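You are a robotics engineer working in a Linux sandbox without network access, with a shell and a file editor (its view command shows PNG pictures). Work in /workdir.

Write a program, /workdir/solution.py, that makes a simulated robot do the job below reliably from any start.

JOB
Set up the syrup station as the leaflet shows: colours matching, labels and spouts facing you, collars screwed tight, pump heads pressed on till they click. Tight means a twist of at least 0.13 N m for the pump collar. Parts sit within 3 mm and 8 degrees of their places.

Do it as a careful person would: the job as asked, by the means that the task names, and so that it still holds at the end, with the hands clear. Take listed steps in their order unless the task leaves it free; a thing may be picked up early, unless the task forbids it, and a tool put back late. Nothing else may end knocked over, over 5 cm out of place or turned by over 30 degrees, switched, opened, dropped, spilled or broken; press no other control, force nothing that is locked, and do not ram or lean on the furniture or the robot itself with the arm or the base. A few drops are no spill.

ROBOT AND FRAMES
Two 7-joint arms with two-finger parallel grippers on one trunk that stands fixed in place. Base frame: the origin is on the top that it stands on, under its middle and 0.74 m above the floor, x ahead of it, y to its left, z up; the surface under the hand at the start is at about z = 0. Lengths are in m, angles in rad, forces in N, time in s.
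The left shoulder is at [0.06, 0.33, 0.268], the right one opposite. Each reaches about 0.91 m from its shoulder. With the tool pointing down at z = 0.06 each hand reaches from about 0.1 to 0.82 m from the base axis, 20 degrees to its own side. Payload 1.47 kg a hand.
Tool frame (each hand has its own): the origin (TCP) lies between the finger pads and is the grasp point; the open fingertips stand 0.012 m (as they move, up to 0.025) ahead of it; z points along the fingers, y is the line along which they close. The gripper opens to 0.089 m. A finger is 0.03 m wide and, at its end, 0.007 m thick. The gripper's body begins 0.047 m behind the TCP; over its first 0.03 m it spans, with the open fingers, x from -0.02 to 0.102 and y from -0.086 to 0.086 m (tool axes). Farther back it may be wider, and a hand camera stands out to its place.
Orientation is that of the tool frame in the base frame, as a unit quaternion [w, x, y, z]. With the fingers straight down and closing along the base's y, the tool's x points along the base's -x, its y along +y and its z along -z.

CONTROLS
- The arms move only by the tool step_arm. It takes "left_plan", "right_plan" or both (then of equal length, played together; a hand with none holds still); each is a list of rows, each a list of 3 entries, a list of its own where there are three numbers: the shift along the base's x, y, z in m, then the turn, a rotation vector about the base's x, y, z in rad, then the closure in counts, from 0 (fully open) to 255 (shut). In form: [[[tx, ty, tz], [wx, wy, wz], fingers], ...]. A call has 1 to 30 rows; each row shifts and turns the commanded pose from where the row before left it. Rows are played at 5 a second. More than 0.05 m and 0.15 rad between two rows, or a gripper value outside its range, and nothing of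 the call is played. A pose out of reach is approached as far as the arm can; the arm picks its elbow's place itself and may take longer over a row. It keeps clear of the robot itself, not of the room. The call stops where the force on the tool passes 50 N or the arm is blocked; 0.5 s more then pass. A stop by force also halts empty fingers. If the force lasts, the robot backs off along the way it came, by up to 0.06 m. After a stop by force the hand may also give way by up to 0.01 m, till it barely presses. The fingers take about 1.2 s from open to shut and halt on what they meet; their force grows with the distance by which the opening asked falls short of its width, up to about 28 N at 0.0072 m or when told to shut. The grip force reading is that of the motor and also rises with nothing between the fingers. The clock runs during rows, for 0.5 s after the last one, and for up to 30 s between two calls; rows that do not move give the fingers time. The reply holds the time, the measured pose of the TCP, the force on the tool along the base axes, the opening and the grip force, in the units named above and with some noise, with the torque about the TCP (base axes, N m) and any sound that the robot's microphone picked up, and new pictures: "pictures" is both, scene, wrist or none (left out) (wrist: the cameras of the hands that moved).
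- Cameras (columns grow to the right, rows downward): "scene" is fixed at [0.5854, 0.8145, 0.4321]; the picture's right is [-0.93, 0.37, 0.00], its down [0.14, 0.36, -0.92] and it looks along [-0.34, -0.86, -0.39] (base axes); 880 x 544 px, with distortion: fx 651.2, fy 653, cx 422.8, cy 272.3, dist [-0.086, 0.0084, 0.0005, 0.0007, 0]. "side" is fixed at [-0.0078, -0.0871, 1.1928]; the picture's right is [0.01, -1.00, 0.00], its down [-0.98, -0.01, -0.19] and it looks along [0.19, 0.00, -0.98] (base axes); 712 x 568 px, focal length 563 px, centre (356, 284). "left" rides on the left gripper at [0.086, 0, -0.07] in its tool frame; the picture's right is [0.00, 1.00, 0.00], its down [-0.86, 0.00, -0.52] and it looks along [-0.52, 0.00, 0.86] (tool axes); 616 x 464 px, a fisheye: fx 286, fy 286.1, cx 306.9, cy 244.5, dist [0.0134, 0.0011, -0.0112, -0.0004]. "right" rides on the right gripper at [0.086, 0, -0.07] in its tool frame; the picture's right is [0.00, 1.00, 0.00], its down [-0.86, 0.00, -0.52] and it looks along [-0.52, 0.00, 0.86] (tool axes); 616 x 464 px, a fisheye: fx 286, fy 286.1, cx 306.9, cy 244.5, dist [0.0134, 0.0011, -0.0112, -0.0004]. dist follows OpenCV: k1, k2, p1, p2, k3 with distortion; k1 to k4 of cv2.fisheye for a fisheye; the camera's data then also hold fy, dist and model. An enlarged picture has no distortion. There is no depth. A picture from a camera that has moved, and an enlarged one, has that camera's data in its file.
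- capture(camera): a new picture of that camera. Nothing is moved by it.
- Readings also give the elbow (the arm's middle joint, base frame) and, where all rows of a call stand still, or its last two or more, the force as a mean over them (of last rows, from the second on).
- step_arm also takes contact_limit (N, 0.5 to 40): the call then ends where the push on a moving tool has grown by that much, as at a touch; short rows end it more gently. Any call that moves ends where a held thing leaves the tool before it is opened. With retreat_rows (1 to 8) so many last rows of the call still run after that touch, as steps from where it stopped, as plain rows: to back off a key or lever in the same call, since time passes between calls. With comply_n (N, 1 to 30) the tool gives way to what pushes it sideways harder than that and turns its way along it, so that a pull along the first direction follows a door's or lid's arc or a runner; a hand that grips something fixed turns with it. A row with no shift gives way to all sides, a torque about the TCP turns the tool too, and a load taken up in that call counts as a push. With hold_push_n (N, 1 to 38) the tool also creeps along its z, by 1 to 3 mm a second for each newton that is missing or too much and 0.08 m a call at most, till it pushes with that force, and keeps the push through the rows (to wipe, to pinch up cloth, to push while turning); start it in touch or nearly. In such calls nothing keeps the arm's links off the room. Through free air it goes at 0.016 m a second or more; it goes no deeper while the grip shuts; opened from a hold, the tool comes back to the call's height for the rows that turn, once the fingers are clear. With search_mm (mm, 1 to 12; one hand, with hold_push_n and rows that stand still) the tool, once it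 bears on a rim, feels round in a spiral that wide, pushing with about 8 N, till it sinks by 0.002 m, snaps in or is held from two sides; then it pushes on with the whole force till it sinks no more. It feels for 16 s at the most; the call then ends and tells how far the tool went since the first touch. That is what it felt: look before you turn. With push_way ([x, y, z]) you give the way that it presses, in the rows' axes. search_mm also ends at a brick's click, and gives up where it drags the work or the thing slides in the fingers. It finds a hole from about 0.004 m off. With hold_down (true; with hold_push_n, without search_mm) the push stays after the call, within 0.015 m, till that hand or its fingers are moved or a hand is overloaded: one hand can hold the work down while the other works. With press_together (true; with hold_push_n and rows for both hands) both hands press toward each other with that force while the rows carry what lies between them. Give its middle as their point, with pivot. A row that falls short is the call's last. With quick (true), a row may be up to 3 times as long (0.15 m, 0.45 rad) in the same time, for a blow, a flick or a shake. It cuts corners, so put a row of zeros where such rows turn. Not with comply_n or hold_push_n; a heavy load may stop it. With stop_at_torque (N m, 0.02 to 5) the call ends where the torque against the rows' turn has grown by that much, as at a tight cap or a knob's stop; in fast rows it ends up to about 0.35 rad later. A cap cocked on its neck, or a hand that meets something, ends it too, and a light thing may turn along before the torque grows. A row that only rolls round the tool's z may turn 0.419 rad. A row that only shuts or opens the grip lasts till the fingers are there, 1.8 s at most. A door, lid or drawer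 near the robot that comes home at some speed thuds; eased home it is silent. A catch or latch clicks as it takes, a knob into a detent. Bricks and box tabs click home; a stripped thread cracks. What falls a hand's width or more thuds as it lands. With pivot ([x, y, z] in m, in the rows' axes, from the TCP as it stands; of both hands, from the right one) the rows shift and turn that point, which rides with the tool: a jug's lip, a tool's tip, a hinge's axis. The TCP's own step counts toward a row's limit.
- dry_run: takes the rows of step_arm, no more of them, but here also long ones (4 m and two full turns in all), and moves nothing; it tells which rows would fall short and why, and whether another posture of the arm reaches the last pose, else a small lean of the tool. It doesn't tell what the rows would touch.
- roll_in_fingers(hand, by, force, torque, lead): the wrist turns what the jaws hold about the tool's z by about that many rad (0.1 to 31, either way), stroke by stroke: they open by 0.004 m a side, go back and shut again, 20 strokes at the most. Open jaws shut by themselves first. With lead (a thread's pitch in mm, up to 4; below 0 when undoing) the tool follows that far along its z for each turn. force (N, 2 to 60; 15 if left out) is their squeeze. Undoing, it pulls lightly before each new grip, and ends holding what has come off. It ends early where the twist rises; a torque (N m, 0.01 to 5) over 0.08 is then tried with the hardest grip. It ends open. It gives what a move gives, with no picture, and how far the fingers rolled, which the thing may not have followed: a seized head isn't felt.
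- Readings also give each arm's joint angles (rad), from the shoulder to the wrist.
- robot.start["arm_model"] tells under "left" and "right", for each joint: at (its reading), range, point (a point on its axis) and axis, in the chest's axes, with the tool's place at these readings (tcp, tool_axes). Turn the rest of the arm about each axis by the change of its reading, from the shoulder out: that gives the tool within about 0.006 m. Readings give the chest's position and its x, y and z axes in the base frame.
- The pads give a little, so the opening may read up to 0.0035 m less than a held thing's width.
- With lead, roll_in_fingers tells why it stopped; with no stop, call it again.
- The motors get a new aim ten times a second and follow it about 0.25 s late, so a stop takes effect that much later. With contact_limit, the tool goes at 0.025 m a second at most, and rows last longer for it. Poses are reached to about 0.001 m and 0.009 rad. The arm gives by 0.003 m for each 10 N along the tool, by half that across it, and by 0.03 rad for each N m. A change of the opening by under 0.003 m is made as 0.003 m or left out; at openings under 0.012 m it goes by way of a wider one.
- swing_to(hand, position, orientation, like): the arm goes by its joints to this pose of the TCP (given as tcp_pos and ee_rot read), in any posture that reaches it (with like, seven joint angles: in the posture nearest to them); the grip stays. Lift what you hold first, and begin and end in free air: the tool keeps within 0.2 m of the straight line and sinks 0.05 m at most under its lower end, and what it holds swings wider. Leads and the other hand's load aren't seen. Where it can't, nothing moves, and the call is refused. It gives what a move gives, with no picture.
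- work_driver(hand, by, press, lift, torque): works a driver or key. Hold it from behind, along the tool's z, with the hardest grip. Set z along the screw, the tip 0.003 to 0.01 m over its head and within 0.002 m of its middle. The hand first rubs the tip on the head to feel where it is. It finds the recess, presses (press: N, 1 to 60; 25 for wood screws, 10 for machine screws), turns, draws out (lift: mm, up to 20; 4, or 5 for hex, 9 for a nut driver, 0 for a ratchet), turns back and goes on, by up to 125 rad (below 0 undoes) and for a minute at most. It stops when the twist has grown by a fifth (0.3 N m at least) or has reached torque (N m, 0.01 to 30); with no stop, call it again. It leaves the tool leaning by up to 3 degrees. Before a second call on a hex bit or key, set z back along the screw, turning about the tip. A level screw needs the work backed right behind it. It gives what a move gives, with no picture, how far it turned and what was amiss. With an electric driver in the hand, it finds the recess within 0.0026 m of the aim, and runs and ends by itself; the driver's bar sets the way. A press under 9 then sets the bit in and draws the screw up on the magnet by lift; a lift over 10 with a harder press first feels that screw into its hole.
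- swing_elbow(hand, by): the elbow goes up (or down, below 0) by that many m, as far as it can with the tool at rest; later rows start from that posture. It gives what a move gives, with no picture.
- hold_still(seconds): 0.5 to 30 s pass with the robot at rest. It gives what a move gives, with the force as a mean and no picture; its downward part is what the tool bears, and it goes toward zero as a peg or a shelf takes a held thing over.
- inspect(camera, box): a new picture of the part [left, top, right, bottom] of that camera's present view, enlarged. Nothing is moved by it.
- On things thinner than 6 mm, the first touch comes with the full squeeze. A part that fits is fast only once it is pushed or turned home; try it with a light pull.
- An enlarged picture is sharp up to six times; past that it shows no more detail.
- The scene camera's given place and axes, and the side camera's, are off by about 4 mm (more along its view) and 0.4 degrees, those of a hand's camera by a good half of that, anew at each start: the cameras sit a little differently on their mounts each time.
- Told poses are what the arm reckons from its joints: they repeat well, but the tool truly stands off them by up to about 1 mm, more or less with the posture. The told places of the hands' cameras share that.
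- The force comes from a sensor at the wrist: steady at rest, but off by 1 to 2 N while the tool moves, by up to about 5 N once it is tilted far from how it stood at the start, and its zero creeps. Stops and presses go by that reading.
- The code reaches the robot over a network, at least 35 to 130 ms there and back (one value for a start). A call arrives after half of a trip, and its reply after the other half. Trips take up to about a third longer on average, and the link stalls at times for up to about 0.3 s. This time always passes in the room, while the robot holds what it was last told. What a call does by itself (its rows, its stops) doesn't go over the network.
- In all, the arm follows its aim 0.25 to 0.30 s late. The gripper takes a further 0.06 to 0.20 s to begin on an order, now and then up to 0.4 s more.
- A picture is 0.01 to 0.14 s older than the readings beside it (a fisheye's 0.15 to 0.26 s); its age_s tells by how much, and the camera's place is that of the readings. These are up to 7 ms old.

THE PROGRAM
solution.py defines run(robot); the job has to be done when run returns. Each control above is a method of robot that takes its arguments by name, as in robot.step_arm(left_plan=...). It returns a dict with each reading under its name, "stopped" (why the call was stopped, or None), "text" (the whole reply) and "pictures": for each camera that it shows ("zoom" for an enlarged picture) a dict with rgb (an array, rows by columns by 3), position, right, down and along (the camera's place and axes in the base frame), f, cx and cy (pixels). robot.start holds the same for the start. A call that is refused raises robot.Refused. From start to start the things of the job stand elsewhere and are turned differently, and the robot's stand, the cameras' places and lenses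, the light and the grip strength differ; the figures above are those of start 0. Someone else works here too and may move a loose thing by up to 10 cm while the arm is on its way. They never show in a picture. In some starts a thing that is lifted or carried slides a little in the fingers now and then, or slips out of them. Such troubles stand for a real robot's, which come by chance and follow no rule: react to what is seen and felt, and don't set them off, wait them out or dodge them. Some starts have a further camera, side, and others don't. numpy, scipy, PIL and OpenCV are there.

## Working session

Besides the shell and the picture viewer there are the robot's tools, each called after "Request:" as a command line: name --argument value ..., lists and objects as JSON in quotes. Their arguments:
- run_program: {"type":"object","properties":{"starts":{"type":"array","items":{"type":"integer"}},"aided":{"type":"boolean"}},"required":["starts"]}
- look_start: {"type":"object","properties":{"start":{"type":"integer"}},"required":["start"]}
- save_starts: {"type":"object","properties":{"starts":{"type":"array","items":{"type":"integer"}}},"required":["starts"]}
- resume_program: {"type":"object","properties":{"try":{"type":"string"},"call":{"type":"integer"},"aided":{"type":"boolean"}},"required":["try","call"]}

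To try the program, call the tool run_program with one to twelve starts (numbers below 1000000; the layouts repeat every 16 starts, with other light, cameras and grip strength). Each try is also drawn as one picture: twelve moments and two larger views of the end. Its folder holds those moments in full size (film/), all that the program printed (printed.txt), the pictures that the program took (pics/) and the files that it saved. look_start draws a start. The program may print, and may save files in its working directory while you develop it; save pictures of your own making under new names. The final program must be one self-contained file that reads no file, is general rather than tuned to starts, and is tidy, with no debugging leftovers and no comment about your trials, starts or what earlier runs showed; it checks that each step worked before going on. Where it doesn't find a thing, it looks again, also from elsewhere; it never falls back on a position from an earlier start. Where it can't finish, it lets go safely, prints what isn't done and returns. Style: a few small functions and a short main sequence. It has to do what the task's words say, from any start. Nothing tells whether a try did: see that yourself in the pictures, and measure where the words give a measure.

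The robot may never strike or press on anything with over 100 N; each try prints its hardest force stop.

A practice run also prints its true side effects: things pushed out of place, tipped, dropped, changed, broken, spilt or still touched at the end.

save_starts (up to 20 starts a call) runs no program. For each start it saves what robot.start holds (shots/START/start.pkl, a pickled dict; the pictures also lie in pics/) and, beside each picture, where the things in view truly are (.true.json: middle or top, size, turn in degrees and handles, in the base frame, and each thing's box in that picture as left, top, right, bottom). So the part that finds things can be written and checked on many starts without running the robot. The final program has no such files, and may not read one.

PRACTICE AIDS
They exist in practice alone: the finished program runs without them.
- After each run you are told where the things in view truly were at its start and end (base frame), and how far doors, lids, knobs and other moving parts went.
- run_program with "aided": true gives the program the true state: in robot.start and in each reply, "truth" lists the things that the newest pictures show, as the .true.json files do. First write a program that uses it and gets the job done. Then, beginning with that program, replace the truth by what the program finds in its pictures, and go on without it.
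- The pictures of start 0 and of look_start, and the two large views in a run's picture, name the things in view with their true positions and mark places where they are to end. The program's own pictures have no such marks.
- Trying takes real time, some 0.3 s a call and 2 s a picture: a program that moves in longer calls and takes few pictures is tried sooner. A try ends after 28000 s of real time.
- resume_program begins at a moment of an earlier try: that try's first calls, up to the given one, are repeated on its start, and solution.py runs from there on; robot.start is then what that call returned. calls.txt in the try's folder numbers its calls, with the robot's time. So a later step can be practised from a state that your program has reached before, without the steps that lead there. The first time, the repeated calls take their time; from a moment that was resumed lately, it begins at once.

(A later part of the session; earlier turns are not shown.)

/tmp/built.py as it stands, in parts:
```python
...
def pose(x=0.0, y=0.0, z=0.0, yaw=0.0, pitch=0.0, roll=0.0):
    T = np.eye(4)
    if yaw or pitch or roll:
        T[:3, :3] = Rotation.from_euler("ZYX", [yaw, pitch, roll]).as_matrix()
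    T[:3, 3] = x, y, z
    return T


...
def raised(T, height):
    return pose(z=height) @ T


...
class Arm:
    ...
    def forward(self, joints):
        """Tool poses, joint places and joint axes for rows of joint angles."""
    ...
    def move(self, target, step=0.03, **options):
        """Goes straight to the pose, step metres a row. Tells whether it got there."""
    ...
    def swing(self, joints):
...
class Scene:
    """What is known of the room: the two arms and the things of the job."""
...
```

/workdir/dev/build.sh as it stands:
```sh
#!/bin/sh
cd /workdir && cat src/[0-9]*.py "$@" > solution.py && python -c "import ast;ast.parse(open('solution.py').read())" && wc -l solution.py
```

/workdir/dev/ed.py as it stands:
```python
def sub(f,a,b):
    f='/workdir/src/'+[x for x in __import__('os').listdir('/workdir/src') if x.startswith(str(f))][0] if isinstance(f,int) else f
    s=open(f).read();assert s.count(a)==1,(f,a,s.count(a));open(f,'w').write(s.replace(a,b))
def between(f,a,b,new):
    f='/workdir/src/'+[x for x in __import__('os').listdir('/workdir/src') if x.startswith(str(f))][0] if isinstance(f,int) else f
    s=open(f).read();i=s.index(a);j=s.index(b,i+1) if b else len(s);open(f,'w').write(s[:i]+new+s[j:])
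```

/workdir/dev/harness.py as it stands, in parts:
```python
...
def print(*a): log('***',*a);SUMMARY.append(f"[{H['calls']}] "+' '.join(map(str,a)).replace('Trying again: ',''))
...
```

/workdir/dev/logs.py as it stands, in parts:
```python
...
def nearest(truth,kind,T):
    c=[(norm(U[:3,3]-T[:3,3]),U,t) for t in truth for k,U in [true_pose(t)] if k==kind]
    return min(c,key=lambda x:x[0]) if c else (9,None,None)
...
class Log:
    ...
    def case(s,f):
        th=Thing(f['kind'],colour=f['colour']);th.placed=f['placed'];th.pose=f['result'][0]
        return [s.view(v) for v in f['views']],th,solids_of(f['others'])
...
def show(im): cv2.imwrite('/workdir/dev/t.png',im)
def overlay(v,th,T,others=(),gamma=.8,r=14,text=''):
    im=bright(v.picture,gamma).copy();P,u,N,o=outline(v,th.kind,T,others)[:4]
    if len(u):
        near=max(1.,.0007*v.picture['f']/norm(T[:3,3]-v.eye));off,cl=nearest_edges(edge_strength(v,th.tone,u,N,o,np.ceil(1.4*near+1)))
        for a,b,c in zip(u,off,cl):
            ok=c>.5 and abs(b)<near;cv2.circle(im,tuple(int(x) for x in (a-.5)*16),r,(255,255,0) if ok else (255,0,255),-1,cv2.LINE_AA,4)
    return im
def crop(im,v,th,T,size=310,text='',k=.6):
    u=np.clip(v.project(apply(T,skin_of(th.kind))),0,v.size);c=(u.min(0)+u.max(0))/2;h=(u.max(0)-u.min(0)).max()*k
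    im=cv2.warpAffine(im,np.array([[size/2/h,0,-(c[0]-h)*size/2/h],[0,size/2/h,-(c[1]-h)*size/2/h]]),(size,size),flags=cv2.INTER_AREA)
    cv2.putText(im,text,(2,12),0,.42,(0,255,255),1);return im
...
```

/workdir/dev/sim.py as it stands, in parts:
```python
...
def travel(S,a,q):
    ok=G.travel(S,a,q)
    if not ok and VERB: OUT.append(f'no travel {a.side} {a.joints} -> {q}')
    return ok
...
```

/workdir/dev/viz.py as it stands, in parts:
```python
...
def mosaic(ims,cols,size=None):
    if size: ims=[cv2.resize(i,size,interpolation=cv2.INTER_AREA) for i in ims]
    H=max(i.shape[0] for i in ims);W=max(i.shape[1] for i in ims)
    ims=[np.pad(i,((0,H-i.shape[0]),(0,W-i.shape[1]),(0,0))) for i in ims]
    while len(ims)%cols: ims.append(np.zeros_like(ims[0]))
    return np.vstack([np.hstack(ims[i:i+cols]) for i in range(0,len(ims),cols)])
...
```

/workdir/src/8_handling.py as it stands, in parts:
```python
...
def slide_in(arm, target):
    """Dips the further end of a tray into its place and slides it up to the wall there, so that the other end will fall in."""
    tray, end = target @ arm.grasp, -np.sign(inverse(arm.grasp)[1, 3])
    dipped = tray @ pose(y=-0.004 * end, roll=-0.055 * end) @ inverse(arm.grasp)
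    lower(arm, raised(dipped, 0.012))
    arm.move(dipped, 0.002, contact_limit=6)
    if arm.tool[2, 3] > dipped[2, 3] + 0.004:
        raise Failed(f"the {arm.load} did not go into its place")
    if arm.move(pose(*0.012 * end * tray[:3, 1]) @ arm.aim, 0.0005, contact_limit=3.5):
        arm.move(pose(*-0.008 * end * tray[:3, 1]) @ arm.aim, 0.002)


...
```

```bash
. /workdir/dev/env; cd /workdir; cat > /tmp/a.py <<'E'
from logs import *
L=Log('034_start63');out=[]
for call,kind in ((190,'measure_load'),(205,'measure_load'),(159,'reach')):
    fs=[f for f in L.fits if f['call']==call and f['kind']=='grate' and kind in f['who'][:4]]
    vs,th,others=L.case(fs[0]);v=vs[0];print(call,[round(f['result'][1],2) for f in fs],v.size,v.picture.get('model'))
    best=max(fs,key=lambda f:f['result'][1])['result'][0]
    d,U,t=nearest(fs[0]['truth'],'grate',best)
    out+= [crop(overlay(v,th,best,others,.6),v,th,best,480,f'{call} best'),crop(overlay(v,th,U,others,.6),v,th,best,480,f'{call} truth')]
show(mosaic(out[::2]+out[1::2],3))
E
python /tmp/a.py
```

```text
190 [np.float64(0.56), np.float64(0.81), np.float64(0.51), np.float64(0.56), np.float64(0.57), np.float64(0.49), np.float64(0.16), np.float64(0.56)] [616 464] fisheye
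205 [np.float64(0.64), np.float64(0.88), np.float64(0.67), np.float64(0.59), np.float64(0.86), np.float64(0.6), np.float64(0.18), np.float64(0.65)] [616 464] fisheyeTraceback (most recent call last):
  File "/tmp/a.py", line 5, in <module>
    vs,th,others=L.case(fs[0]);v=vs[0];print(call,[round(f['result'][1],2) for f in fs],v.size,v.picture.get('model'))
                        ~~^^^
IndexError: list index out of range
```

View /workdir/dev/t.png

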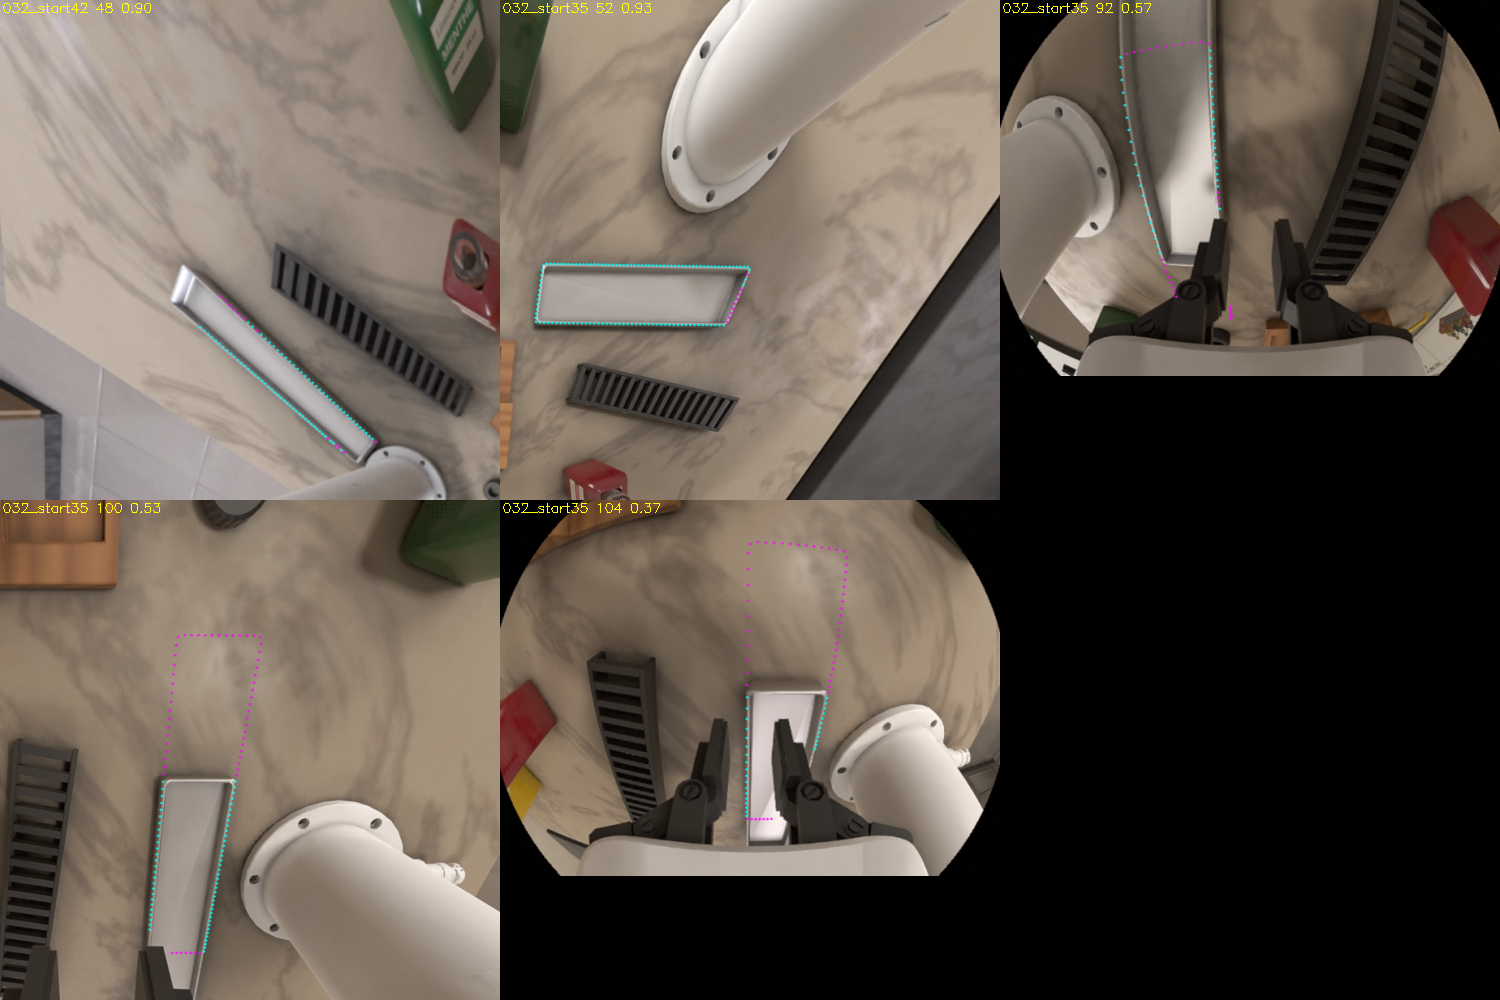

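```bash
. /workdir/dev/env; cd /workdir; sed -i "s/(159,'reach')/(159,'locate')/; s/f\['who'\]\[:4\]/f['who']/" /tmp/a.py; python /tmp/a.py
```

```text
190 [np.float64(0.56), np.float64(0.81), np.float64(0.51), np.float64(0.56), np.float64(0.57), np.float64(0.49), np.float64(0.16), np.float64(0.56)] [616 464] fisheye
205 [np.float64(0.64), np.float64(0.88), np.float64(0.67), np.float64(0.59), np.float64(0.86), np.float64(0.6), np.float64(0.18), np.float64(0.65)] [616 464] fisheye
159 [np.float64(0.8), np.float64(0.51), np.float64(0.87)] [616 616] None
```

View /workdir/dev/t.png

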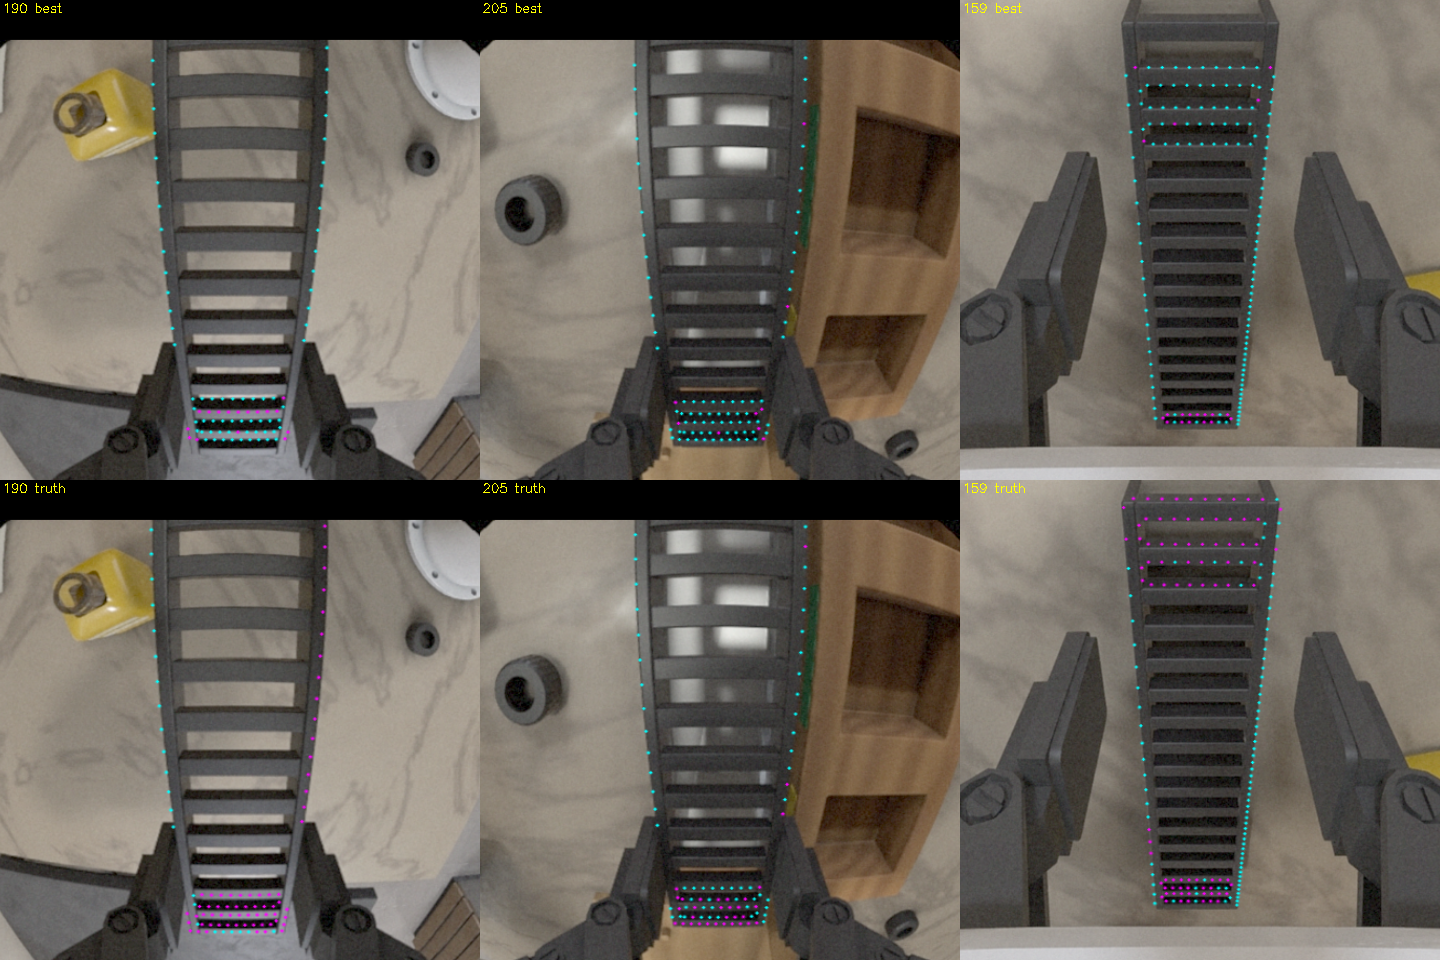

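```bash
. /workdir/dev/env; cd /workdir; python - <<'E'
from ed import *
sub(8,'''pose(y=-0.004 * end, roll''','''pose(y=-0.016 * end, roll''')
sub(8,'''    if arm.move(pose(*0.012 * end * tray[:3, 1]) @ arm.aim, 0.0005, contact_limit=3.5):
        arm.move(pose(*-0.008 * end * tray[:3, 1]) @ arm.aim, 0.002)
''','''    if arm.move(pose(*0.036 * end * tray[:3, 1]) @ arm.aim, 0.0006, contact_limit=3.5):
        arm.move(pose(*-0.02 * end * tray[:3, 1]) @ arm.aim, 0.002)
''')
E
dev/lg 034_start51 725 900 150 | grep -v "==== advance" | head -70
```

```text
[731 1318s] reach locate r red head ok 0.84 at [ 381.3 -450.4 0. ] moved [-0.9 -1.2 0. ] err [ 0.2 -1.3 0. ] -0.3deg 
[735 1325s] grip -> width 27.7
[735 1325s] DROP red head from 91
[738 1330s] *** The red head has slipped out of the jaws.
[744 1336s] look_for locate r red head ok 0.95 at [ 378.2 -471.6 7. ] moved [0.3 0. 0. ] err [-3.7 3.2 21. ] -18.2deg tilt 67 !!
[744 1336s] go_over green head l c1.1 pitch0 sw0.0 sh0 at [ 268.1 -257.1 48.5]
[749 1372s] SWING off by 0.31
[759 1389s] reach locate l green head ok 0.88 at [ 266.4 -255.4 10. ] moved [-1.7 1.7 0. ] err [0.4 2. 0. ] 0.1deg 
[763 1395s] grip -> width 27.7
[763 1395s] DROP green head from 88
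[766 1400s] *** The green head has slipped out of the jaws.
[772 1405s] look_for locate l green head ok 0.81 at [ 274.4 -243.2 24. ] moved [0.1 0.3 0. ] err [18. 17.7 25. ] 89.8deg tilt 90 !!
[772 1405s] go_over yellow head l c0.3 pitch0 sw0.0 sh0 at [454.4 59.8 38.5]
[782 1445s] reach locate l yellow head ok 0.91 at [451. 57.8 0. ] moved [-3.3 -2. 0. ] err [-1. -1.2 0. ] 0.5deg 
[786 1451s] grip -> width 27.7
[786 1451s] DROP yellow head from 45
[789 1455s] *** The yellow head has slipped out of the jaws.
[795 1461s] look_for locate l yellow head ok 0.72 at [536. 63.6 14. ] moved [ 0.4 -0.3 0. ] err [ -4.7 -32.3 26. ] -117.7deg tilt 96 !!
[795 1461s] go_over red head r c1.1 pitch14 sw0.0 sh0 at [ 376.3 -513.9 30.8]
[797 1480s] SWING off by 0.40
[799 1485s] SWING off by 0.16
[807 1496s] review locate r stand NO 0.40 at [ 289. -285.8 0. ] moved [-0.2 0.2 0. ] err [1. 0.2 0. ] -1.3deg 
[807 1496s] *** Trying again: no longer in its place: stand
[811 1504s] choose_view -> right [261. 59.5 359.8] yaw -0
[814 1505s] look_for locate r stand ok 0.98 at [ 288. -286.9 0. ] moved [-0.3 -0.4 0. ] no truth
[814 1505s] go_over green head l c2.3 pitch14 sw0.0 sh0 at [ 239.3 -235.9 40.8]
[831 1537s] reach locate l green head ok 0.82 at [ 275.4 -242.2 24. ] moved [1. 1. 0.] err [19. 18.7 25. ] 89.7deg tilt 90 !!
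[835 1543s] grip -> width 6.7
[843 1562s] SWING off by 2.02
[846 1564s] load green head 0.57 0.69 0.73 0.57 shift [ 2.2 1. -1.9] turn [-0. -0. 2.] width 6.7 err [ 1.3 5.8 24.3] 17.1deg tilt 57 !!
[849 1571s] grip -> width 27.7
[855 1580s] load green head 0.91 0.91 0.91 shift [-0.9 0.8 -0. ] turn [-0. -0.2 0. ] width 27.7 err [ 0.9 3.8 24.7] 18.4deg tilt 56 !!
[855 1580s] go_over green head r c0.0 pitch0 sw0.0 sh0 at [356.3 3.4 207.5]
[857 1586s] SWING off by 0.17
[858 1588s] REFUSED swing_to it found no way there; nothing moved [ 5. -5.4 1.1 21.7 -12. 0.1 7.5] [417.9 18.5 609. ]
[858 1588s] REFUSED swing_to it found no way there; nothing moved [ 4.2 -6.5 1.7 21.4 -12.5 -1. 10.2] [360.2 16.9 671.6]
[858 1588s] REFUSED swing_to it found no way there; nothing moved [ 4.3 -6.7 1.7 20.7 -12.3 -0.3 7. ] [347.3 3.9 720. ]
[858 1588s] *** Trying again: there is no way to the green head
[861 1590s] load green head 0.92 0.93 0.93 shift [ 0.1 -0. 0. ] turn [-0. 0. -0.] width 27.7 err [ 1.2 4.1 24.7] 17.5deg tilt 56 !!
[861 1590s] go_over green head r c1.5 pitch0 sw0.0 sh0 at [356.3 3.3 207.5]
[861 1590s] REFUSED swing_to it found no way there; nothing moved [ 5. -5.4 1.1 21.7 -12. 0.1 7.5] [417.9 18.4 609. ]
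[862 1593s] SWING off by 0.34
[862 1593s] REFUSED swing_to it found no way there; nothing moved [ 6.7 -2.3 1.1 22.6 -1.4 6.6 12.5] [428.2 13.4 295.1]
[862 1593s] REFUSED swing_to it found no way there; nothing moved [ 2.8 -4.5 3. 21.3 -7.8 1.9 9.2] [482.4 -1.9 571.6]
[862 1593s] *** Trying again: there is no way to the green head
[865 1594s] load green head 0.94 0.94 0.94 shift [ 0.9 -0.7 0.3] turn [ 0. -0. 0.2] width 27.7 err [-7. -6.1 60.4] 6.6deg tilt 88 !!
[865 1594s] go_over green head r c3.0 pitch0 sw0.0 sh0 at [355.5 2.5 207.9]
[865 1594s] REFUSED swing_to it found no way there; nothing moved [ 4.6 -3.6 1.7 21.3 -7.5 3.6 10. ] [503.7 -8.2 503.7]
[865 1594s] REFUSED swing_to it found no way there; nothing moved [ 2.7 -4.1 2.8 22.2 -8.1 1.3 10.8] [497.9 -7. 507.6]
[865 1594s] REFUSED swing_to it found no way there; nothing moved [ 2.8 -4.4 3.1 22.5 -8. 0.5 10.2] [469. 20.7 516. ]
[865 1594s] *** Trying again: there is no way to the green head
[868 1596s] load green head 0.94 0.94 0.94 shift [0. 0. 0.1] turn [-0. 0. -0.2] width 27.7 err [-7. -6.1 60.3] 5.9deg tilt 88 !!
[868 1596s] go_over green head r c0.6 pitch0 sw0.0 sh0 at [187.5 -17.9 38.9]
[868 1596s] REFUSED swing_to it found no way there; nothing moved [ 6.3 -5.5 1.7 23. -7.5 3.7 11.8] [408.3 21.9 494.5]
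[868 1596s] REFUSED swing_to it found no way there; nothing moved [ 5. -5.7 2. 22.1 -7.4 4.9 10.7] [443.9 -34. 543.6]
[868 1596s] REFUSED swing_to it found no way there; nothing moved [ 3.1 -5.1 3.1 21.5 -7.5 2.1 11.7] [453.7 6.9 586.5]
[868 1596s] *** Trying again: there is no way to the green head
[871 1600s] load green head 0.94 0.94 0.94 shift [-0.1 0. -0. ] turn [-0. -0. -0.] width 27.7 err [-7.1 -6.1 60.3] 7.8deg tilt 88 !!
[871 1600s] go_over green head r c2.1 pitch0 sw0.0 sh0 at [187.6 -17.8 38.9]
[871 1600s] REFUSED swing_to it found no way there; nothing moved [ 6.3 -5.5 1.7 23. -7.5 3.7 11.8] [408.3 21.9 494.4]
[871 1600s] REFUSED swing_to it found no way there; nothing moved [ 4. -5.4 2.3 22.2 -7.4 4.1 12.3] [465.8 -40.9 534.1]
[871 1600s] REFUSED swing_to it found no way there; nothing moved [ 3.3 -5.4 2.8 22.6 -7.7 2. 10.2] [452.9 -6.7 537.4]
[871 1600s] *** Trying again: there is no way to the green head
[874 1603s] load green head 0.94 0.94 0.94 shift [-0. -0. 0.] turn [-0. 0. -0.] width 27.7 err [-7.1 -6.1 60.3] 8.4deg tilt 88 !!
[874 1603s] go_over green head r c1.7 pitch0 sw0.0 sh0 at [177.8 -12.4 38.9]
[874 1603s] REFUSED swing_to it found no way there; nothing moved [ 6.5 -5.5 1.7 23. -7.5 3.7 4.1] [403.4 27.8 494.4]
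[874 1603s] REFUSED swing_to it found no way there; nothing moved [ 3.4 -5.3 2.9 23.1 -7.7 1.3 10.1] [445.9 6.7 514.7]
[874 1603s] REFUSED swing_to it found no way there; nothing moved [ 3.2 -4.8 3. 21.7 -7.8 1.8 9.3] [458.5 13. 564. ]
[874 1603s] *** Trying again: there is no way to the green head
[877 1608s] load green head 0.94 0.94 0.94 shift [ 0.1 -0. 0. ] turn [0. 0. 0.2] width 27.7 err [-7. -6.1 60.3] 7.9deg tilt 88 !!
```

```bash
. /workdir/dev/env; cd /workdir; cat > /tmp/a.py <<'E'
from logs import *
np.set_printoptions(precision=2)
for run,calls in (('034_start51',(835,850,858,863,900,1060)),('034_start50',(880,895,1200,1280))):
    L=Log(run)
    for c in calls:
        k=min(x for x in L.states if x>=c);st=L.states[k]
        print(run,k,[(a['joints'],a['tool'][:3,3],a['tool'][:3,2]) for a in st['arms']])
print(L.start['arm_model']['right']['range'])
E
python /tmp/a.py; dev/lg 034_start50 850 1130 150 | grep -v "==== advance\|load \|locate" | head -50
```

```text
034_start51 837 [(array([ 1.18,  0.43, -0.  ,  1.5 ,  0.27,  1.24, -1.68]), array([ 0.24, -0.24,  0.23]), array([-0.23, -0.09, -0.97])), (array([-2.79,  0.18, -0.12,  0.78,  0.03,  2.18,  1.89]), array([-0.34, -0.44,  0.56]), array([ 0., -0., -1.]))]
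034_start51 852 [(array([ 0.7 , -0.45, -0.06,  1.95,  0.56,  1.46,  0.05]), array([0.28, 0.01, 0.47]), array([-0.2 , -0.55, -0.81])), (array([ 0.15, -0.99,  0.22,  2.22, -2.4 , -1.08,  0.94]), array([ 0.19, -0.07,  0.46]), array([ 0.49,  0.66, -0.57]))]
034_start51 858 [(array([-2.79,  0.2 , -0.13,  0.75,  0.03,  2.2 ,  1.88]), array([-0.34,  0.44,  0.56]), array([ 0.01, -0.  , -1.  ])), (array([ 0.15, -0.99,  0.22,  2.22, -2.4 , -1.08,  0.94]), array([ 0.19, -0.07,  0.46]), array([ 0.49,  0.66, -0.57]))]
034_start51 865 [(array([-2.79,  0.2 , -0.13,  0.75,  0.03,  2.2 ,  1.88]), array([-0.34,  0.44,  0.56]), array([ 0.01, -0.  , -1.  ])), (array([ 0.08, -0.64,  0.34,  2.15, -1.5 , -0.4 ,  1.44]), array([0.37, 0.04, 0.6 ]), array([ 0.73,  0.68, -0.02]))]
034_start51 901 [(array([-2.79,  0.2 , -0.13,  0.75,  0.03,  2.2 ,  1.88]), array([-0.34,  0.44,  0.56]), array([ 0.01, -0.  , -1.  ])), (array([ 0.08, -0.64,  0.34,  2.15, -1.5 , -0.4 ,  1.44]), array([0.37, 0.04, 0.6 ]), array([ 0.73,  0.68, -0.02]))]
034_start51 1060 [(array([-2.79,  0.2 , -0.13,  0.75,  0.03,  2.2 ,  1.88]), array([-0.34,  0.44,  0.56]), array([ 0.01, -0.  , -1.  ])), (array([ 0.08, -0.64,  0.34,  2.15, -1.5 , -0.4 ,  1.44]), array([0.37, 0.04, 0.6 ]), array([ 0.73,  0.69, -0.02]))]
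034_start50 893 [(array([-2.76,  0.2 , -0.18,  0.76,  0.04,  2.2 ,  1.88]), array([-0.34,  0.44,  0.56]), array([ 0.01, -0.  , -1.  ])), (array([-0.51, -0.74, -0.02,  2.63, -0.01,  1.25, -0.73]), array([ 0.29, -0.47,  0.24]), array([-0.,  0., -1.]))]
034_start50 895 [(array([-2.75,  0.2 , -0.18,  0.76,  0.04,  2.2 ,  1.88]), array([-0.34,  0.44,  0.56]), array([ 0.01, -0.  , -1.  ])), (array([-0.15, -0.35, -0.01,  2.62, -0.65, -0.04, -0.49]), array([ 0.55, -0.36,  0.3 ]), array([ 0.78, -0.1 , -0.62]))]
034_start50 1200 [(array([-2.8 ,  0.2 , -0.11,  0.75,  0.03,  2.2 ,  1.89]), array([-0.34,  0.44,  0.56]), array([ 0.01, -0.  , -1.  ])), (array([-0.01, -0.85,  0.44,  2.3 , -1.42, -0.55,  1.19]), array([0.29, 0.06, 0.57]), array([ 0.66,  0.75, -0.03]))]
034_start50 1281 [(array([-2.8 ,  0.2 , -0.11,  0.75,  0.03,  2.2 ,  1.89]), array([-0.34,  0.44,  0.56]), array([ 0.01, -0.  , -1.  ])), (array([-0.01, -0.85,  0.44,  2.3 , -1.42, -0.55,  1.19]), array([0.29, 0.06, 0.57]), array([ 0.66,  0.75, -0.03]))]
[[-3.05433, 3.05433], [-2.02458, 2.05949], [-3.05433, 3.05433], [-0.05236, 3.15905], [-3.05433, 3.05433], [-1.65806, 3.10669], [-3.05433, 3.05433]]
[850 1423s] *** The yellow head has slipped out of the jaws.
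[856 1427s] go_over red head r c1.4 pitch0 sw0.0 sh0 at [ 298.1 -433.1 58.9]
[870 1467s] in row 9 (right hand): touch [([1.4, 1.3, 0.8])] 
[871 1471s] PUSH 4 None [([ 297.3, -481.9, 51.6])] ["right joints allow a turn about the tool's z of: [0.524, -6.283]", 'head pan, tilt: [-0.421, 1.12
[876 1475s] go_over red head r c2.5 pitch0 sw0.0 sh0 at [ 289.1 -466.2 42.2]
[891 1520s] grip -> width 14.8
[895 1527s] REFUSED swing_to it found no way there; nothing moved [ 2. 0.4 0. 26. -13.2 -13.3 -2.3] [348.8 -15. 341. ]
[895 1527s] REFUSED swing_to it found no way there; nothing moved [ 2. -0.1 0. 25.7 -13.4 -13.1 -4.1] [348.8 -15. 361.1]
[895 1527s] REFUSED swing_to it found no way there; nothing moved [ 2. -0.4 0. 25.5 -13.6 -13. -0.9] [348.8 -15. 372.8]
[895 1527s] *** Trying again: the hands can't meet to turn the red head over
[910 1555s] grip -> width 28.1
[916 1564s] go_over red head l c0.2 pitch0 sw0.0 sh0 at [ 347.4 -162. 207.3]
[918 1569s] SWING off by 0.22
[919 1572s] SWING off by 0.17
[934 1585s] PUSH 14 None [([ 346.3, -163.2, 204.6])] ["left joints allow a turn about the tool's z of: [1.047, -5.76]", 'head pan, tilt: [-0.421, 1.12
[934 1585s] seat -> tool-target [ 0.3 -1.3 -2.8] force [-2.4 2.4 13.4]
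[940 1589s] go_over green head r c3.7 pitch23 sw-0.5 sh0 at [ 121.6 -490.1 41.8]
[960 1625s] grip -> width 7.3
[977 1656s] grip -> width 28.1
[983 1665s] go_over green head l c0.7 pitch0 sw0.0 sh0 at [ 346.5 -249.3 207.8]
[1000 1684s] PUSH 14 None [([ 347.1, -250.5, 205. ])] ["left joints allow a turn about the tool's z of: [1.222, -5.411]", 'head pan, tilt: [-0.421, 1.
[1000 1684s] seat -> tool-target [ 0.9 -0.6 -2.7] force [-1.2 3.1 13.1]
[1006 1688s] go_over green head r c0.0 pitch0 sw0.0 sh0 at [ 348.3 -249.9 229.5]
[1025 1716s] in row 16 (right hand): touch [([1.5, 1.3, 1.6])] 
[1025 1716s] proud -> green head 4.8 force [1.5 1.3 1.6]
[1026 1718s] PUSH 12 None [([ 346.1, -250.8, 216.5])] ["right joints allow a turn about the tool's z of: [4.014, -4.014]", 'head pan, tilt: [-0.421, 1
[1027 1721s] PUSH 20 None [([ 345.5, -251.2, 215.4])] ["right joints allow a turn about the tool's z of: [4.014, -4.014]", 'head pan, tilt: [-0.421, 1
[1028 1723s] PUSH 26 None [([ 345.8, -250.7, 210.9])] ["right joints allow a turn about the tool's z of: [4.014, -4.014]", 'head pan, tilt: [-0.421, 1
[1028 1723s] step_arm stopped: None heard: snap [([ 0. , 0. , 27.2])] 
[1031 1731s] in row 22 (right hand): touch [([1.7, 1.2, 1.3])] 
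[1031 1731s] proud -> green head -0.7 force [1.7 1.2 1.3]
[1036 1735s] go_over yellow head r c7.1 pitch14 sw0.0 sh0 at [ 292.5 -581.8 30.8]
[1050 1756s] grip -> width 6.8
[1052 1759s] go_over yellow head r c1.0 pitch14 sw0.0 sh0 at [264.2 -20. 30.8]
[1062 1777s] in row 6 (right hand): touch [([1.7, 0.9, 1.4])] 
[1065 1782s] go_over yellow head l c1.0 pitch14 sw0.0 sh0 at [255.8 -20. 30.8]
[1086 1820s] grip -> width 6.8
[1095 1846s] SWING off by 2.23
[1101 1853s] grip -> width 27.6
[1107 1862s] go_over yellow head r c0.0 pitch0 sw0.0 sh0 at [ 357.2 -335.1 207.1]
[1112 1873s] REFUSED swing_to it found no way there; nothing moved [ 0.4 -8.8 1.7 23.8 -12.2 1.1 -0.1] [ 438.7 -178.9 620.2]
[1112 1873s] REFUSED swing_to it found no way there; nothing moved [ 0.4 -8.8 1.7 23.8 -12.2 1.1 0.1] [ 438.7 -178.9 620.2]
[1112 1873s] REFUSED swing_to it found no way there; nothing moved [ 0.4 -9.7 1.7 23.8 -12.2 2.1 -0.1] [ 412.9 -202.5 651.6]
[1112 1873s] *** Trying again: there is no way to the yellow head
[1115 1874s] go_over yellow head r c1.5 pitch0 sw0.0 sh0 at [ 357.7 -335. 206.9]
[1115 1874s] REFUSED swing_to it found no way there; nothing moved [ 0.4 -8.8 1.7 23.8 -12.3 1.1 -0.1] [ 438.6 -179. 620.5]
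[1115 1874s] REFUSED swing_to it found no way there; nothing moved [ 0.4 -8.8 1.7 23.8 -12.3 1.1 -0.1] [ 438.8 -178.7 619.7]
[1115 1874s] REFUSED swing_to it found no way there; nothing moved [ 0.4 -8.8 1.7 23.7 -12.3 1.2 2.6] [ 437.8 -180.5 624.9]
[1115 1874s] *** Trying again: there is no way to the yellow head
[1118 1876s] go_over yellow head r c3.0 pitch0 sw0.0 sh0 at [ 357.6 -335.1 207. ]
```

```bash
. /workdir/dev/env; cd /workdir; cat > /tmp/exp.py <<'E'
def run(robot):
    S=Scene(robot);L,R=S.arms
    def go(arm,q,tag):
        q=np.array(q,float)
        try:
            arm.swing(q);print(tag,'ok',np.round(arm.joints-q,2).tolist());return True
        except robot.Refused as e: print(tag,'REFUSED',str(e)[:120]);return False
    for arm in S.arms: arm.move(raised(arm.tool,.06))
    print(travel(S,L,np.array([-1.0,.2,0,.75,0,2.2,-1.9])),travel(S,R,np.array([.3,-.4,0,2.0,0,1.2,1.4])))
    A=[0.08,-0.64,0.34,2.15,-1.5,-0.4,1.44]
    for q in ([.2,-.5,.15,2.1,-.9,.5,1.4],[.1,-.6,.3,2.15,-1.4,.3,1.44],A): go(R,q,'in')
    for q in ([.67,-.23,.11,2.26,-.14,.66,1.25],[.46,-.36,.17,2.13,-.75,.36,1.0],[0.08,-0.64,0.34,2.15,-1.5,-0.3,1.44],[0.08,-0.64,0.34,2.15,-1.5,0.4,1.44],[0.08,-0.64,0.34,2.15,-1.5,0.9,1.44]):
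        if go(R,q,'out'): go(R,A,'back')
    print(np.round(R.joints,2))
    for k in range(8):
        q=R.joints+np.array([0,0,0,0,0,.15,0]);print(R.move(R.forward(q[None])[0][0]),np.round(R.joints,2).tolist())
    go(R,[.3,-.4,0,2.0,0,1.2,1.4],'home')
E
dev/build.sh /tmp/exp.py
```

```text
1743 solution.py
```

Request:
run_program --starts '[3]' --aided true

```text
start 3: the program ran to its end; ended at 41 s after 26 calls; force stops 0; side effects: none; picture: runs/035_start3/film.png
truly, at the start (base frame, m): drip pan middle [0.193, 0.282, 0.008], turned -91.0 degrees; drip grate middle [0.3, 0.341, 0.01], turned -100.0 degrees; small grenadine bottle middle [0.416, 0.273, 0.061], turned 19.0 degrees; syrup pump middle [0.356, -0.214, 0.076], turned -92.0 degrees; small mint bottle middle [0.039, 0.106, 0.061], turned -15.0 degrees; syrup pump middle [0.353, -0.289, 0.076], turned -92.0 degrees; small lemon bottle middle [0.548, 0.407, 0.061], turned 117.0 degrees; syrup pump middle [0.35, -0.364, 0.076], turned -92.0 degrees; pump collar middle [0.138, 0.016, 0.009], turned 52.0 degrees; pump head middle [0.362, -0.461, 0.014], turned -58.0 degrees; pump collar middle [0.432, -0.187, 0.009], turned 36.0 degrees; pump head middle [0.244, -0.262, 0.024], turned -78.0 degrees; pump collar middle [0.172, 0.095, 0.009], turned 30.0 degrees; pump head middle [0.464, 0.078, 0.014], turned 148.0 degrees; pump stand middle [0.288, -0.286, 0.05], turned -92.0 degrees; syrup rack middle [0.312, 0.0, 0.021], turned -90.0 degrees
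truly, at the end (base frame, m): drip pan middle [0.193, 0.282, 0.008], turned -91.0 degrees; drip grate middle [0.3, 0.341, 0.01], turned -100.0 degrees; small grenadine bottle middle [0.416, 0.273, 0.061], turned 19.0 degrees; syrup pump middle [0.356, -0.214, 0.076], turned -92.0 degrees; small mint bottle middle [0.039, 0.106, 0.061], turned -15.0 degrees; syrup pump middle [0.353, -0.289, 0.076], turned -92.0 degrees; small lemon bottle middle [0.548, 0.407, 0.061], turned 117.0 degrees; syrup pump middle [0.35, -0.364, 0.076], turned -92.0 degrees; pump collar middle [0.138, 0.016, 0.009], turned 52.0 degrees; pump head middle [0.362, -0.461, 0.014], turned -58.0 degrees; pump collar middle [0.432, -0.187, 0.009], turned 36.0 degrees; pump head middle [0.244, -0.262, 0.024], turned -78.0 degrees; pump collar middle [0.172, 0.095, 0.009], turned 30.0 degrees; pump head middle [0.464, 0.078, 0.014], turned 148.0 degrees; leaflet middle [0.629, -0.015, 0.133], turned -91.0 degrees; pump stand middle [0.288, -0.286, 0.05], turned -92.0 degrees
False True
in ok [-0.05, -0.01, 0.04, 0.0, 0.04, -0.01, -0.03]
in ok [-0.01, -0.0, 0.01, 0.0, 0.01, -0.01, -0.01]
in ok [0.04, 0.01, -0.02, -0.0, -0.02, 0.03, 0.01]
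out ok [-0.02, 0.0, 0.02, -0.0, 0.01, 0.0, -0.01]
back ok [0.04, 0.0, -0.02, 0.01, 0.0, 0.03, -0.02]
out ok [-0.02, -0.0, 0.01, 0.0, 0.01, -0.01, -0.01]
back ok [0.04, 0.01, -0.02, 0.0, -0.0, 0.02, -0.02]
out ok [0.05, 0.01, -0.03, 0.01, 0.03, 0.03, -0.05]
back ok [0.04, 0.01, -0.02, -0.0, -0.02, 0.03, 0.01]
out ok [-0.01, -0.0, 0.0, 0.0, -0.0, -0.0, 0.0]
back ok [0.04, 0.01, -0.02, 0.0, -0.01, 0.03, -0.0]
out ok [-0.01, -0.0, 0.0, 0.0, -0.0, -0.01, 0.01]
back ok [0.05, 0.01, -0.02, 0.0, 0.01, 0.03, -0.02]
[ 0.13 -0.63  0.32  2.15 -1.49 -0.38  1.42]
True [0.1, -0.64, 0.33, 2.15, -1.48, -0.23, 1.42]
True [0.03, -0.66, 0.37, 2.16, -1.46, -0.12, 1.42]
True [0.02, -0.66, 0.38, 2.16, -1.41, 0.02, 1.38]
True [-0.03, -0.67, 0.4, 2.17, -1.38, 0.14, 1.37]
True [-0.06, -0.68, 0.42, 2.17, -1.34, 0.27, 1.34]
True [-0.1, -0.7, 0.44, 2.17, -1.31, 0.39, 1.33]
True [-0.15, -0.71, 0.46, 2.17, -1.28, 0.52, 1.32]
True [-0.2, -0.73, 0.48, 2.17, -1.26, 0.64, 1.32]
home ok [-0.04, 0.0, 0.03, 0.0, 0.01, 0.0, -0.01]
```

```bash
. /workdir/dev/env; cd /workdir; grep -c REFUSED runs/02[4-9]*/log.txt runs/03*/log.txt | grep -v ":0" | tr '\n' ' '; echo; for r in 034_start54 034_start58 032_start41; do grep -h "REFUSED" runs/$r/log.txt | cut -c1-130 | head -8; done; dev/lg 034_start53 700 760 150 | grep -v "==== advance" | head -30;  dev/lg 034_start53 815 850 150 | grep -v "==== advance" | head -20
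```

```text
runs/032_start35/log.txt:3 runs/034_start49/log.txt:1 runs/034_start50/log.txt:189 runs/034_start51/log.txt:216 runs/034_start54/log.txt:6 runs/034_start58/log.txt:19 
[653 1069s] REFUSED swing_to it found no way there; nothing moved [  2.5  -2.4   0.   26.6 -10.9 -11.6  -0.9] [366.3 -16.8 416.1]
[653 1069s] REFUSED swing_to it found no way there; nothing moved [ 4.   0.9  0.1 22.1 -9.7 -9.4 -1.6] [478.6  67.3 433.8]
[653 1069s] REFUSED swing_to it found no way there; nothing moved [  2.5  -0.1   0.1  23.9 -12.5 -10.9   3.6] [419.5  11.2 387.2]
[654 1071s] REFUSED swing_to it found no way there; nothing moved [  4.9  -0.9   0.   21.3 -10.2  -3.8   6.2] [509.   67.7 464.3]
[654 1071s] REFUSED swing_to it found no way there; nothing moved [  2.8  -0.6   0.   22.9 -16.   -8.5   5.4] [409.7  15.6 344.2]
[654 1071s] REFUSED swing_to it found no way there; nothing moved [  2.8  -2.7   0.   23.9 -15.6  -8.    3.1] [387.4   3.1 390.1]
[536 801s] REFUSED swing_to it found no way there; nothing moved [  2.5  -2.6   0.   26.9 -11.4 -10.7  -1.9] [362.5 -15.6 384.5]
[536 801s] REFUSED swing_to it found no way there; nothing moved [  3.3  -1.4  -0.7  26.2 -13.  -10.3   2.6] [359.5  -1.  341.6]
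[536 801s] REFUSED swing_to it found no way there; nothing moved [  4.3   0.5  -0.7  24.8 -11.7 -10.1   1.8] [396.3  39.4 323. ]
[537 803s] REFUSED swing_to it found no way there; nothing moved [  5.5  -1.5  -0.4  22.9 -10.8  -4.5   7.5] [456.   71.4 418. ]
[537 803s] REFUSED swing_to it found no way there; nothing moved [  5.8  -1.3  -0.4  22.6 -10.7  -4.3   7.4] [459.2  81.1 415.9]
[537 803s] REFUSED swing_to it found no way there; nothing moved [  5.6  -1.4  -0.4  22.9 -10.7  -4.4   7.4] [457.6  73.1 410.8]
[538 804s] REFUSED swing_to it found no way there; nothing moved [  3.4  -5.8   0.   28.2 -13.3  -7.6   2.8] [301.7 -14.5 349.6]
[538 804s] REFUSED swing_to it found no way there; nothing moved [  4.2  -4.6  -0.2  26.1 -11.7  -6.5  -1.1] [367.1  11.7 420.7]
[703 1284s] reach locate l red head ok 0.80 at [221. -63.4 10. ] moved [1.3 3.5 0. ] err [0.6 2. 0. ] 0.3deg 
[707 1291s] grip -> width 27.5
[707 1291s] DROP red head from 111
[709 1295s] step_arm stopped: None heard: thud [([0.3, 0.3, 0.3])] 
[710 1297s] *** The red head has slipped out of the jaws.
[716 1302s] scan locate l stand ok 0.89 at [171.5 -87.1 0. ] moved [-0.8 1.8 0. ] err [0.5 1.9 0. ] 0.0deg 
[717 1302s] look_for locate l red head ok 0.91 at [199.2 -86.1 17. ] moved [-0.3 0.6 0. ] err [-2. 7. 21.] -17.7deg tilt 67 !!
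[717 1302s] go_over green head r c1.1 pitch0 sw1.0 sh0 at [-29.1 114.8 38.5]
[732 1352s] reach locate r green head ok 0.97 at [-24.9 113.8 0. ] moved [ 4.2 -1. 0. ] err [ 0.6 -0.8 0. ] 0.2deg 
[736 1358s] grip -> width 27.5
[738 1362s] go_over green head r c0.1 pitch0 sw0.0 sh0 at [422.8 144.2 207.5]
[739 1365s] SWING off by 0.27
[744 1368s] load green head 0.95 0.96 0.95 shift [ 0.8 -0.7 -1.5] turn [-0. -0. 0.3] width 27.5 err [ 0.1 -0.6 1.5] 0.4deg tilt 1
[748 1371s] load green head 0.95 0.95 0.96 shift [-0.2 -0. -0.2] turn [ 0. -0. 0.] width 27.5 err [ 0.1 -1.3 1.5] 0.4deg tilt 1
[749 1371s] line_up locate r pump ok 0.72 at [421.5 143.2 132. ] moved [-1.3 -1. 0. ] err [-0.5 -0.8 -0. ] 
[753 1378s] PUSH 14 None [([422.6, 143.3, 202.8])] ["right joints allow a turn about the tool's z of: [4.189, -2.269]"] [([-1.2, -2.9, 12.9])]
[753 1378s] seat -> tool-target [ 0.2 0.3 -3. ] force [-1.2 -2.9 12.9]
[759 1383s] check locate r green head ok 0.91 at [421.2 142.2 164. ] moved [-0.3 -1. 0. ] err [-0. -2.2 -0. ] -0.5deg tilt 1
[759 1383s] go_over green head l c0.0 pitch0 sw0.0 sh0 at [421.2 142.2 229.5]
[815 1464s] load yellow head 0.98 shift [ 0. 0.3 -0. ] turn [ 0. -0. -0.1] width 27.5 err [ 0.8 2.3 -0.2] -0.5deg 
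[816 1464s] line_up locate l pump ok 0.58 at [361.6 77.8 132. ] moved [ 0.1 -0.2 0. ] err [ 1.6 -4.2 0. ] !!
[819 1469s] in row 5 (left hand): touch [([-0.5, 0.4, 0.9])] 
[820 1471s] PUSH 14 None [([362.5, 76.3, 208.2])] ["left joints allow a turn about the tool's z of: [2.443, -3.84]"] [([-2.7, 2.2, 14.1])]
[821 1478s] PUSH 14 4 [([361.6, 72.2, 196.7])] ["left joints allow a turn about the tool's z of: [2.443, -3.84]", 'the left tool went since the first 
[821 1478s] in row 1 (left hand): it sank and bears again, or is held from two sides [([0. , 1. , 0.7])] 
[821 1478s] seat -> tool-target [ 0.1 -5.1 -9.6] force [0. 1. 0.7]
[823 1480s] step_arm stopped: None heard: thud [([0.2, 0.5, 0.5])] 
[827 1482s] check locate l yellow head NO 0.19 at [363.7 77. 164. ] moved [ 2.2 -0.9 0. ] err [-58.5 -67.4 4. ] -0.6deg !!
[827 1482s] *** Trying again: the yellow head does not sit right
[830 1484s] look_for locate l rack ok 0.77 at [396.9 169.8 0. ] moved [-0.2 0.1 0. ] err [-1.1 1.8 0. ] 0.2deg 
[831 1484s] look_for locate l yellow head ok 0.95 at [364.1 -15. 27. ] moved [-0.3 0.1 0. ] err [ 42.4 -13.3 27. ] 179.9deg tilt 180 !!
[831 1484s] go_over red head NONE
[831 1484s] *** Trying again: there is no room to handle the red head
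[834 1504s] look_for locate l red head ok 0.73 at [198.4 -87.4 17. ] moved [0.9 0.1 0. ] err [-2.8 5.8 21. ] -17.5deg tilt 67 !!
[834 1504s] go_over yellow head l c0.2 pitch0 sw0.0 sh0 at [364.1 -15. 42.2]
[844 1537s] reach locate l yellow head ok 0.95 at [364.7 -13.7 27. ] moved [ 0.6 1.3 -0. ] err [ 43. -12. 27.] -179.8deg tilt 180 !!
[848 1543s] grip -> width 14.7
```

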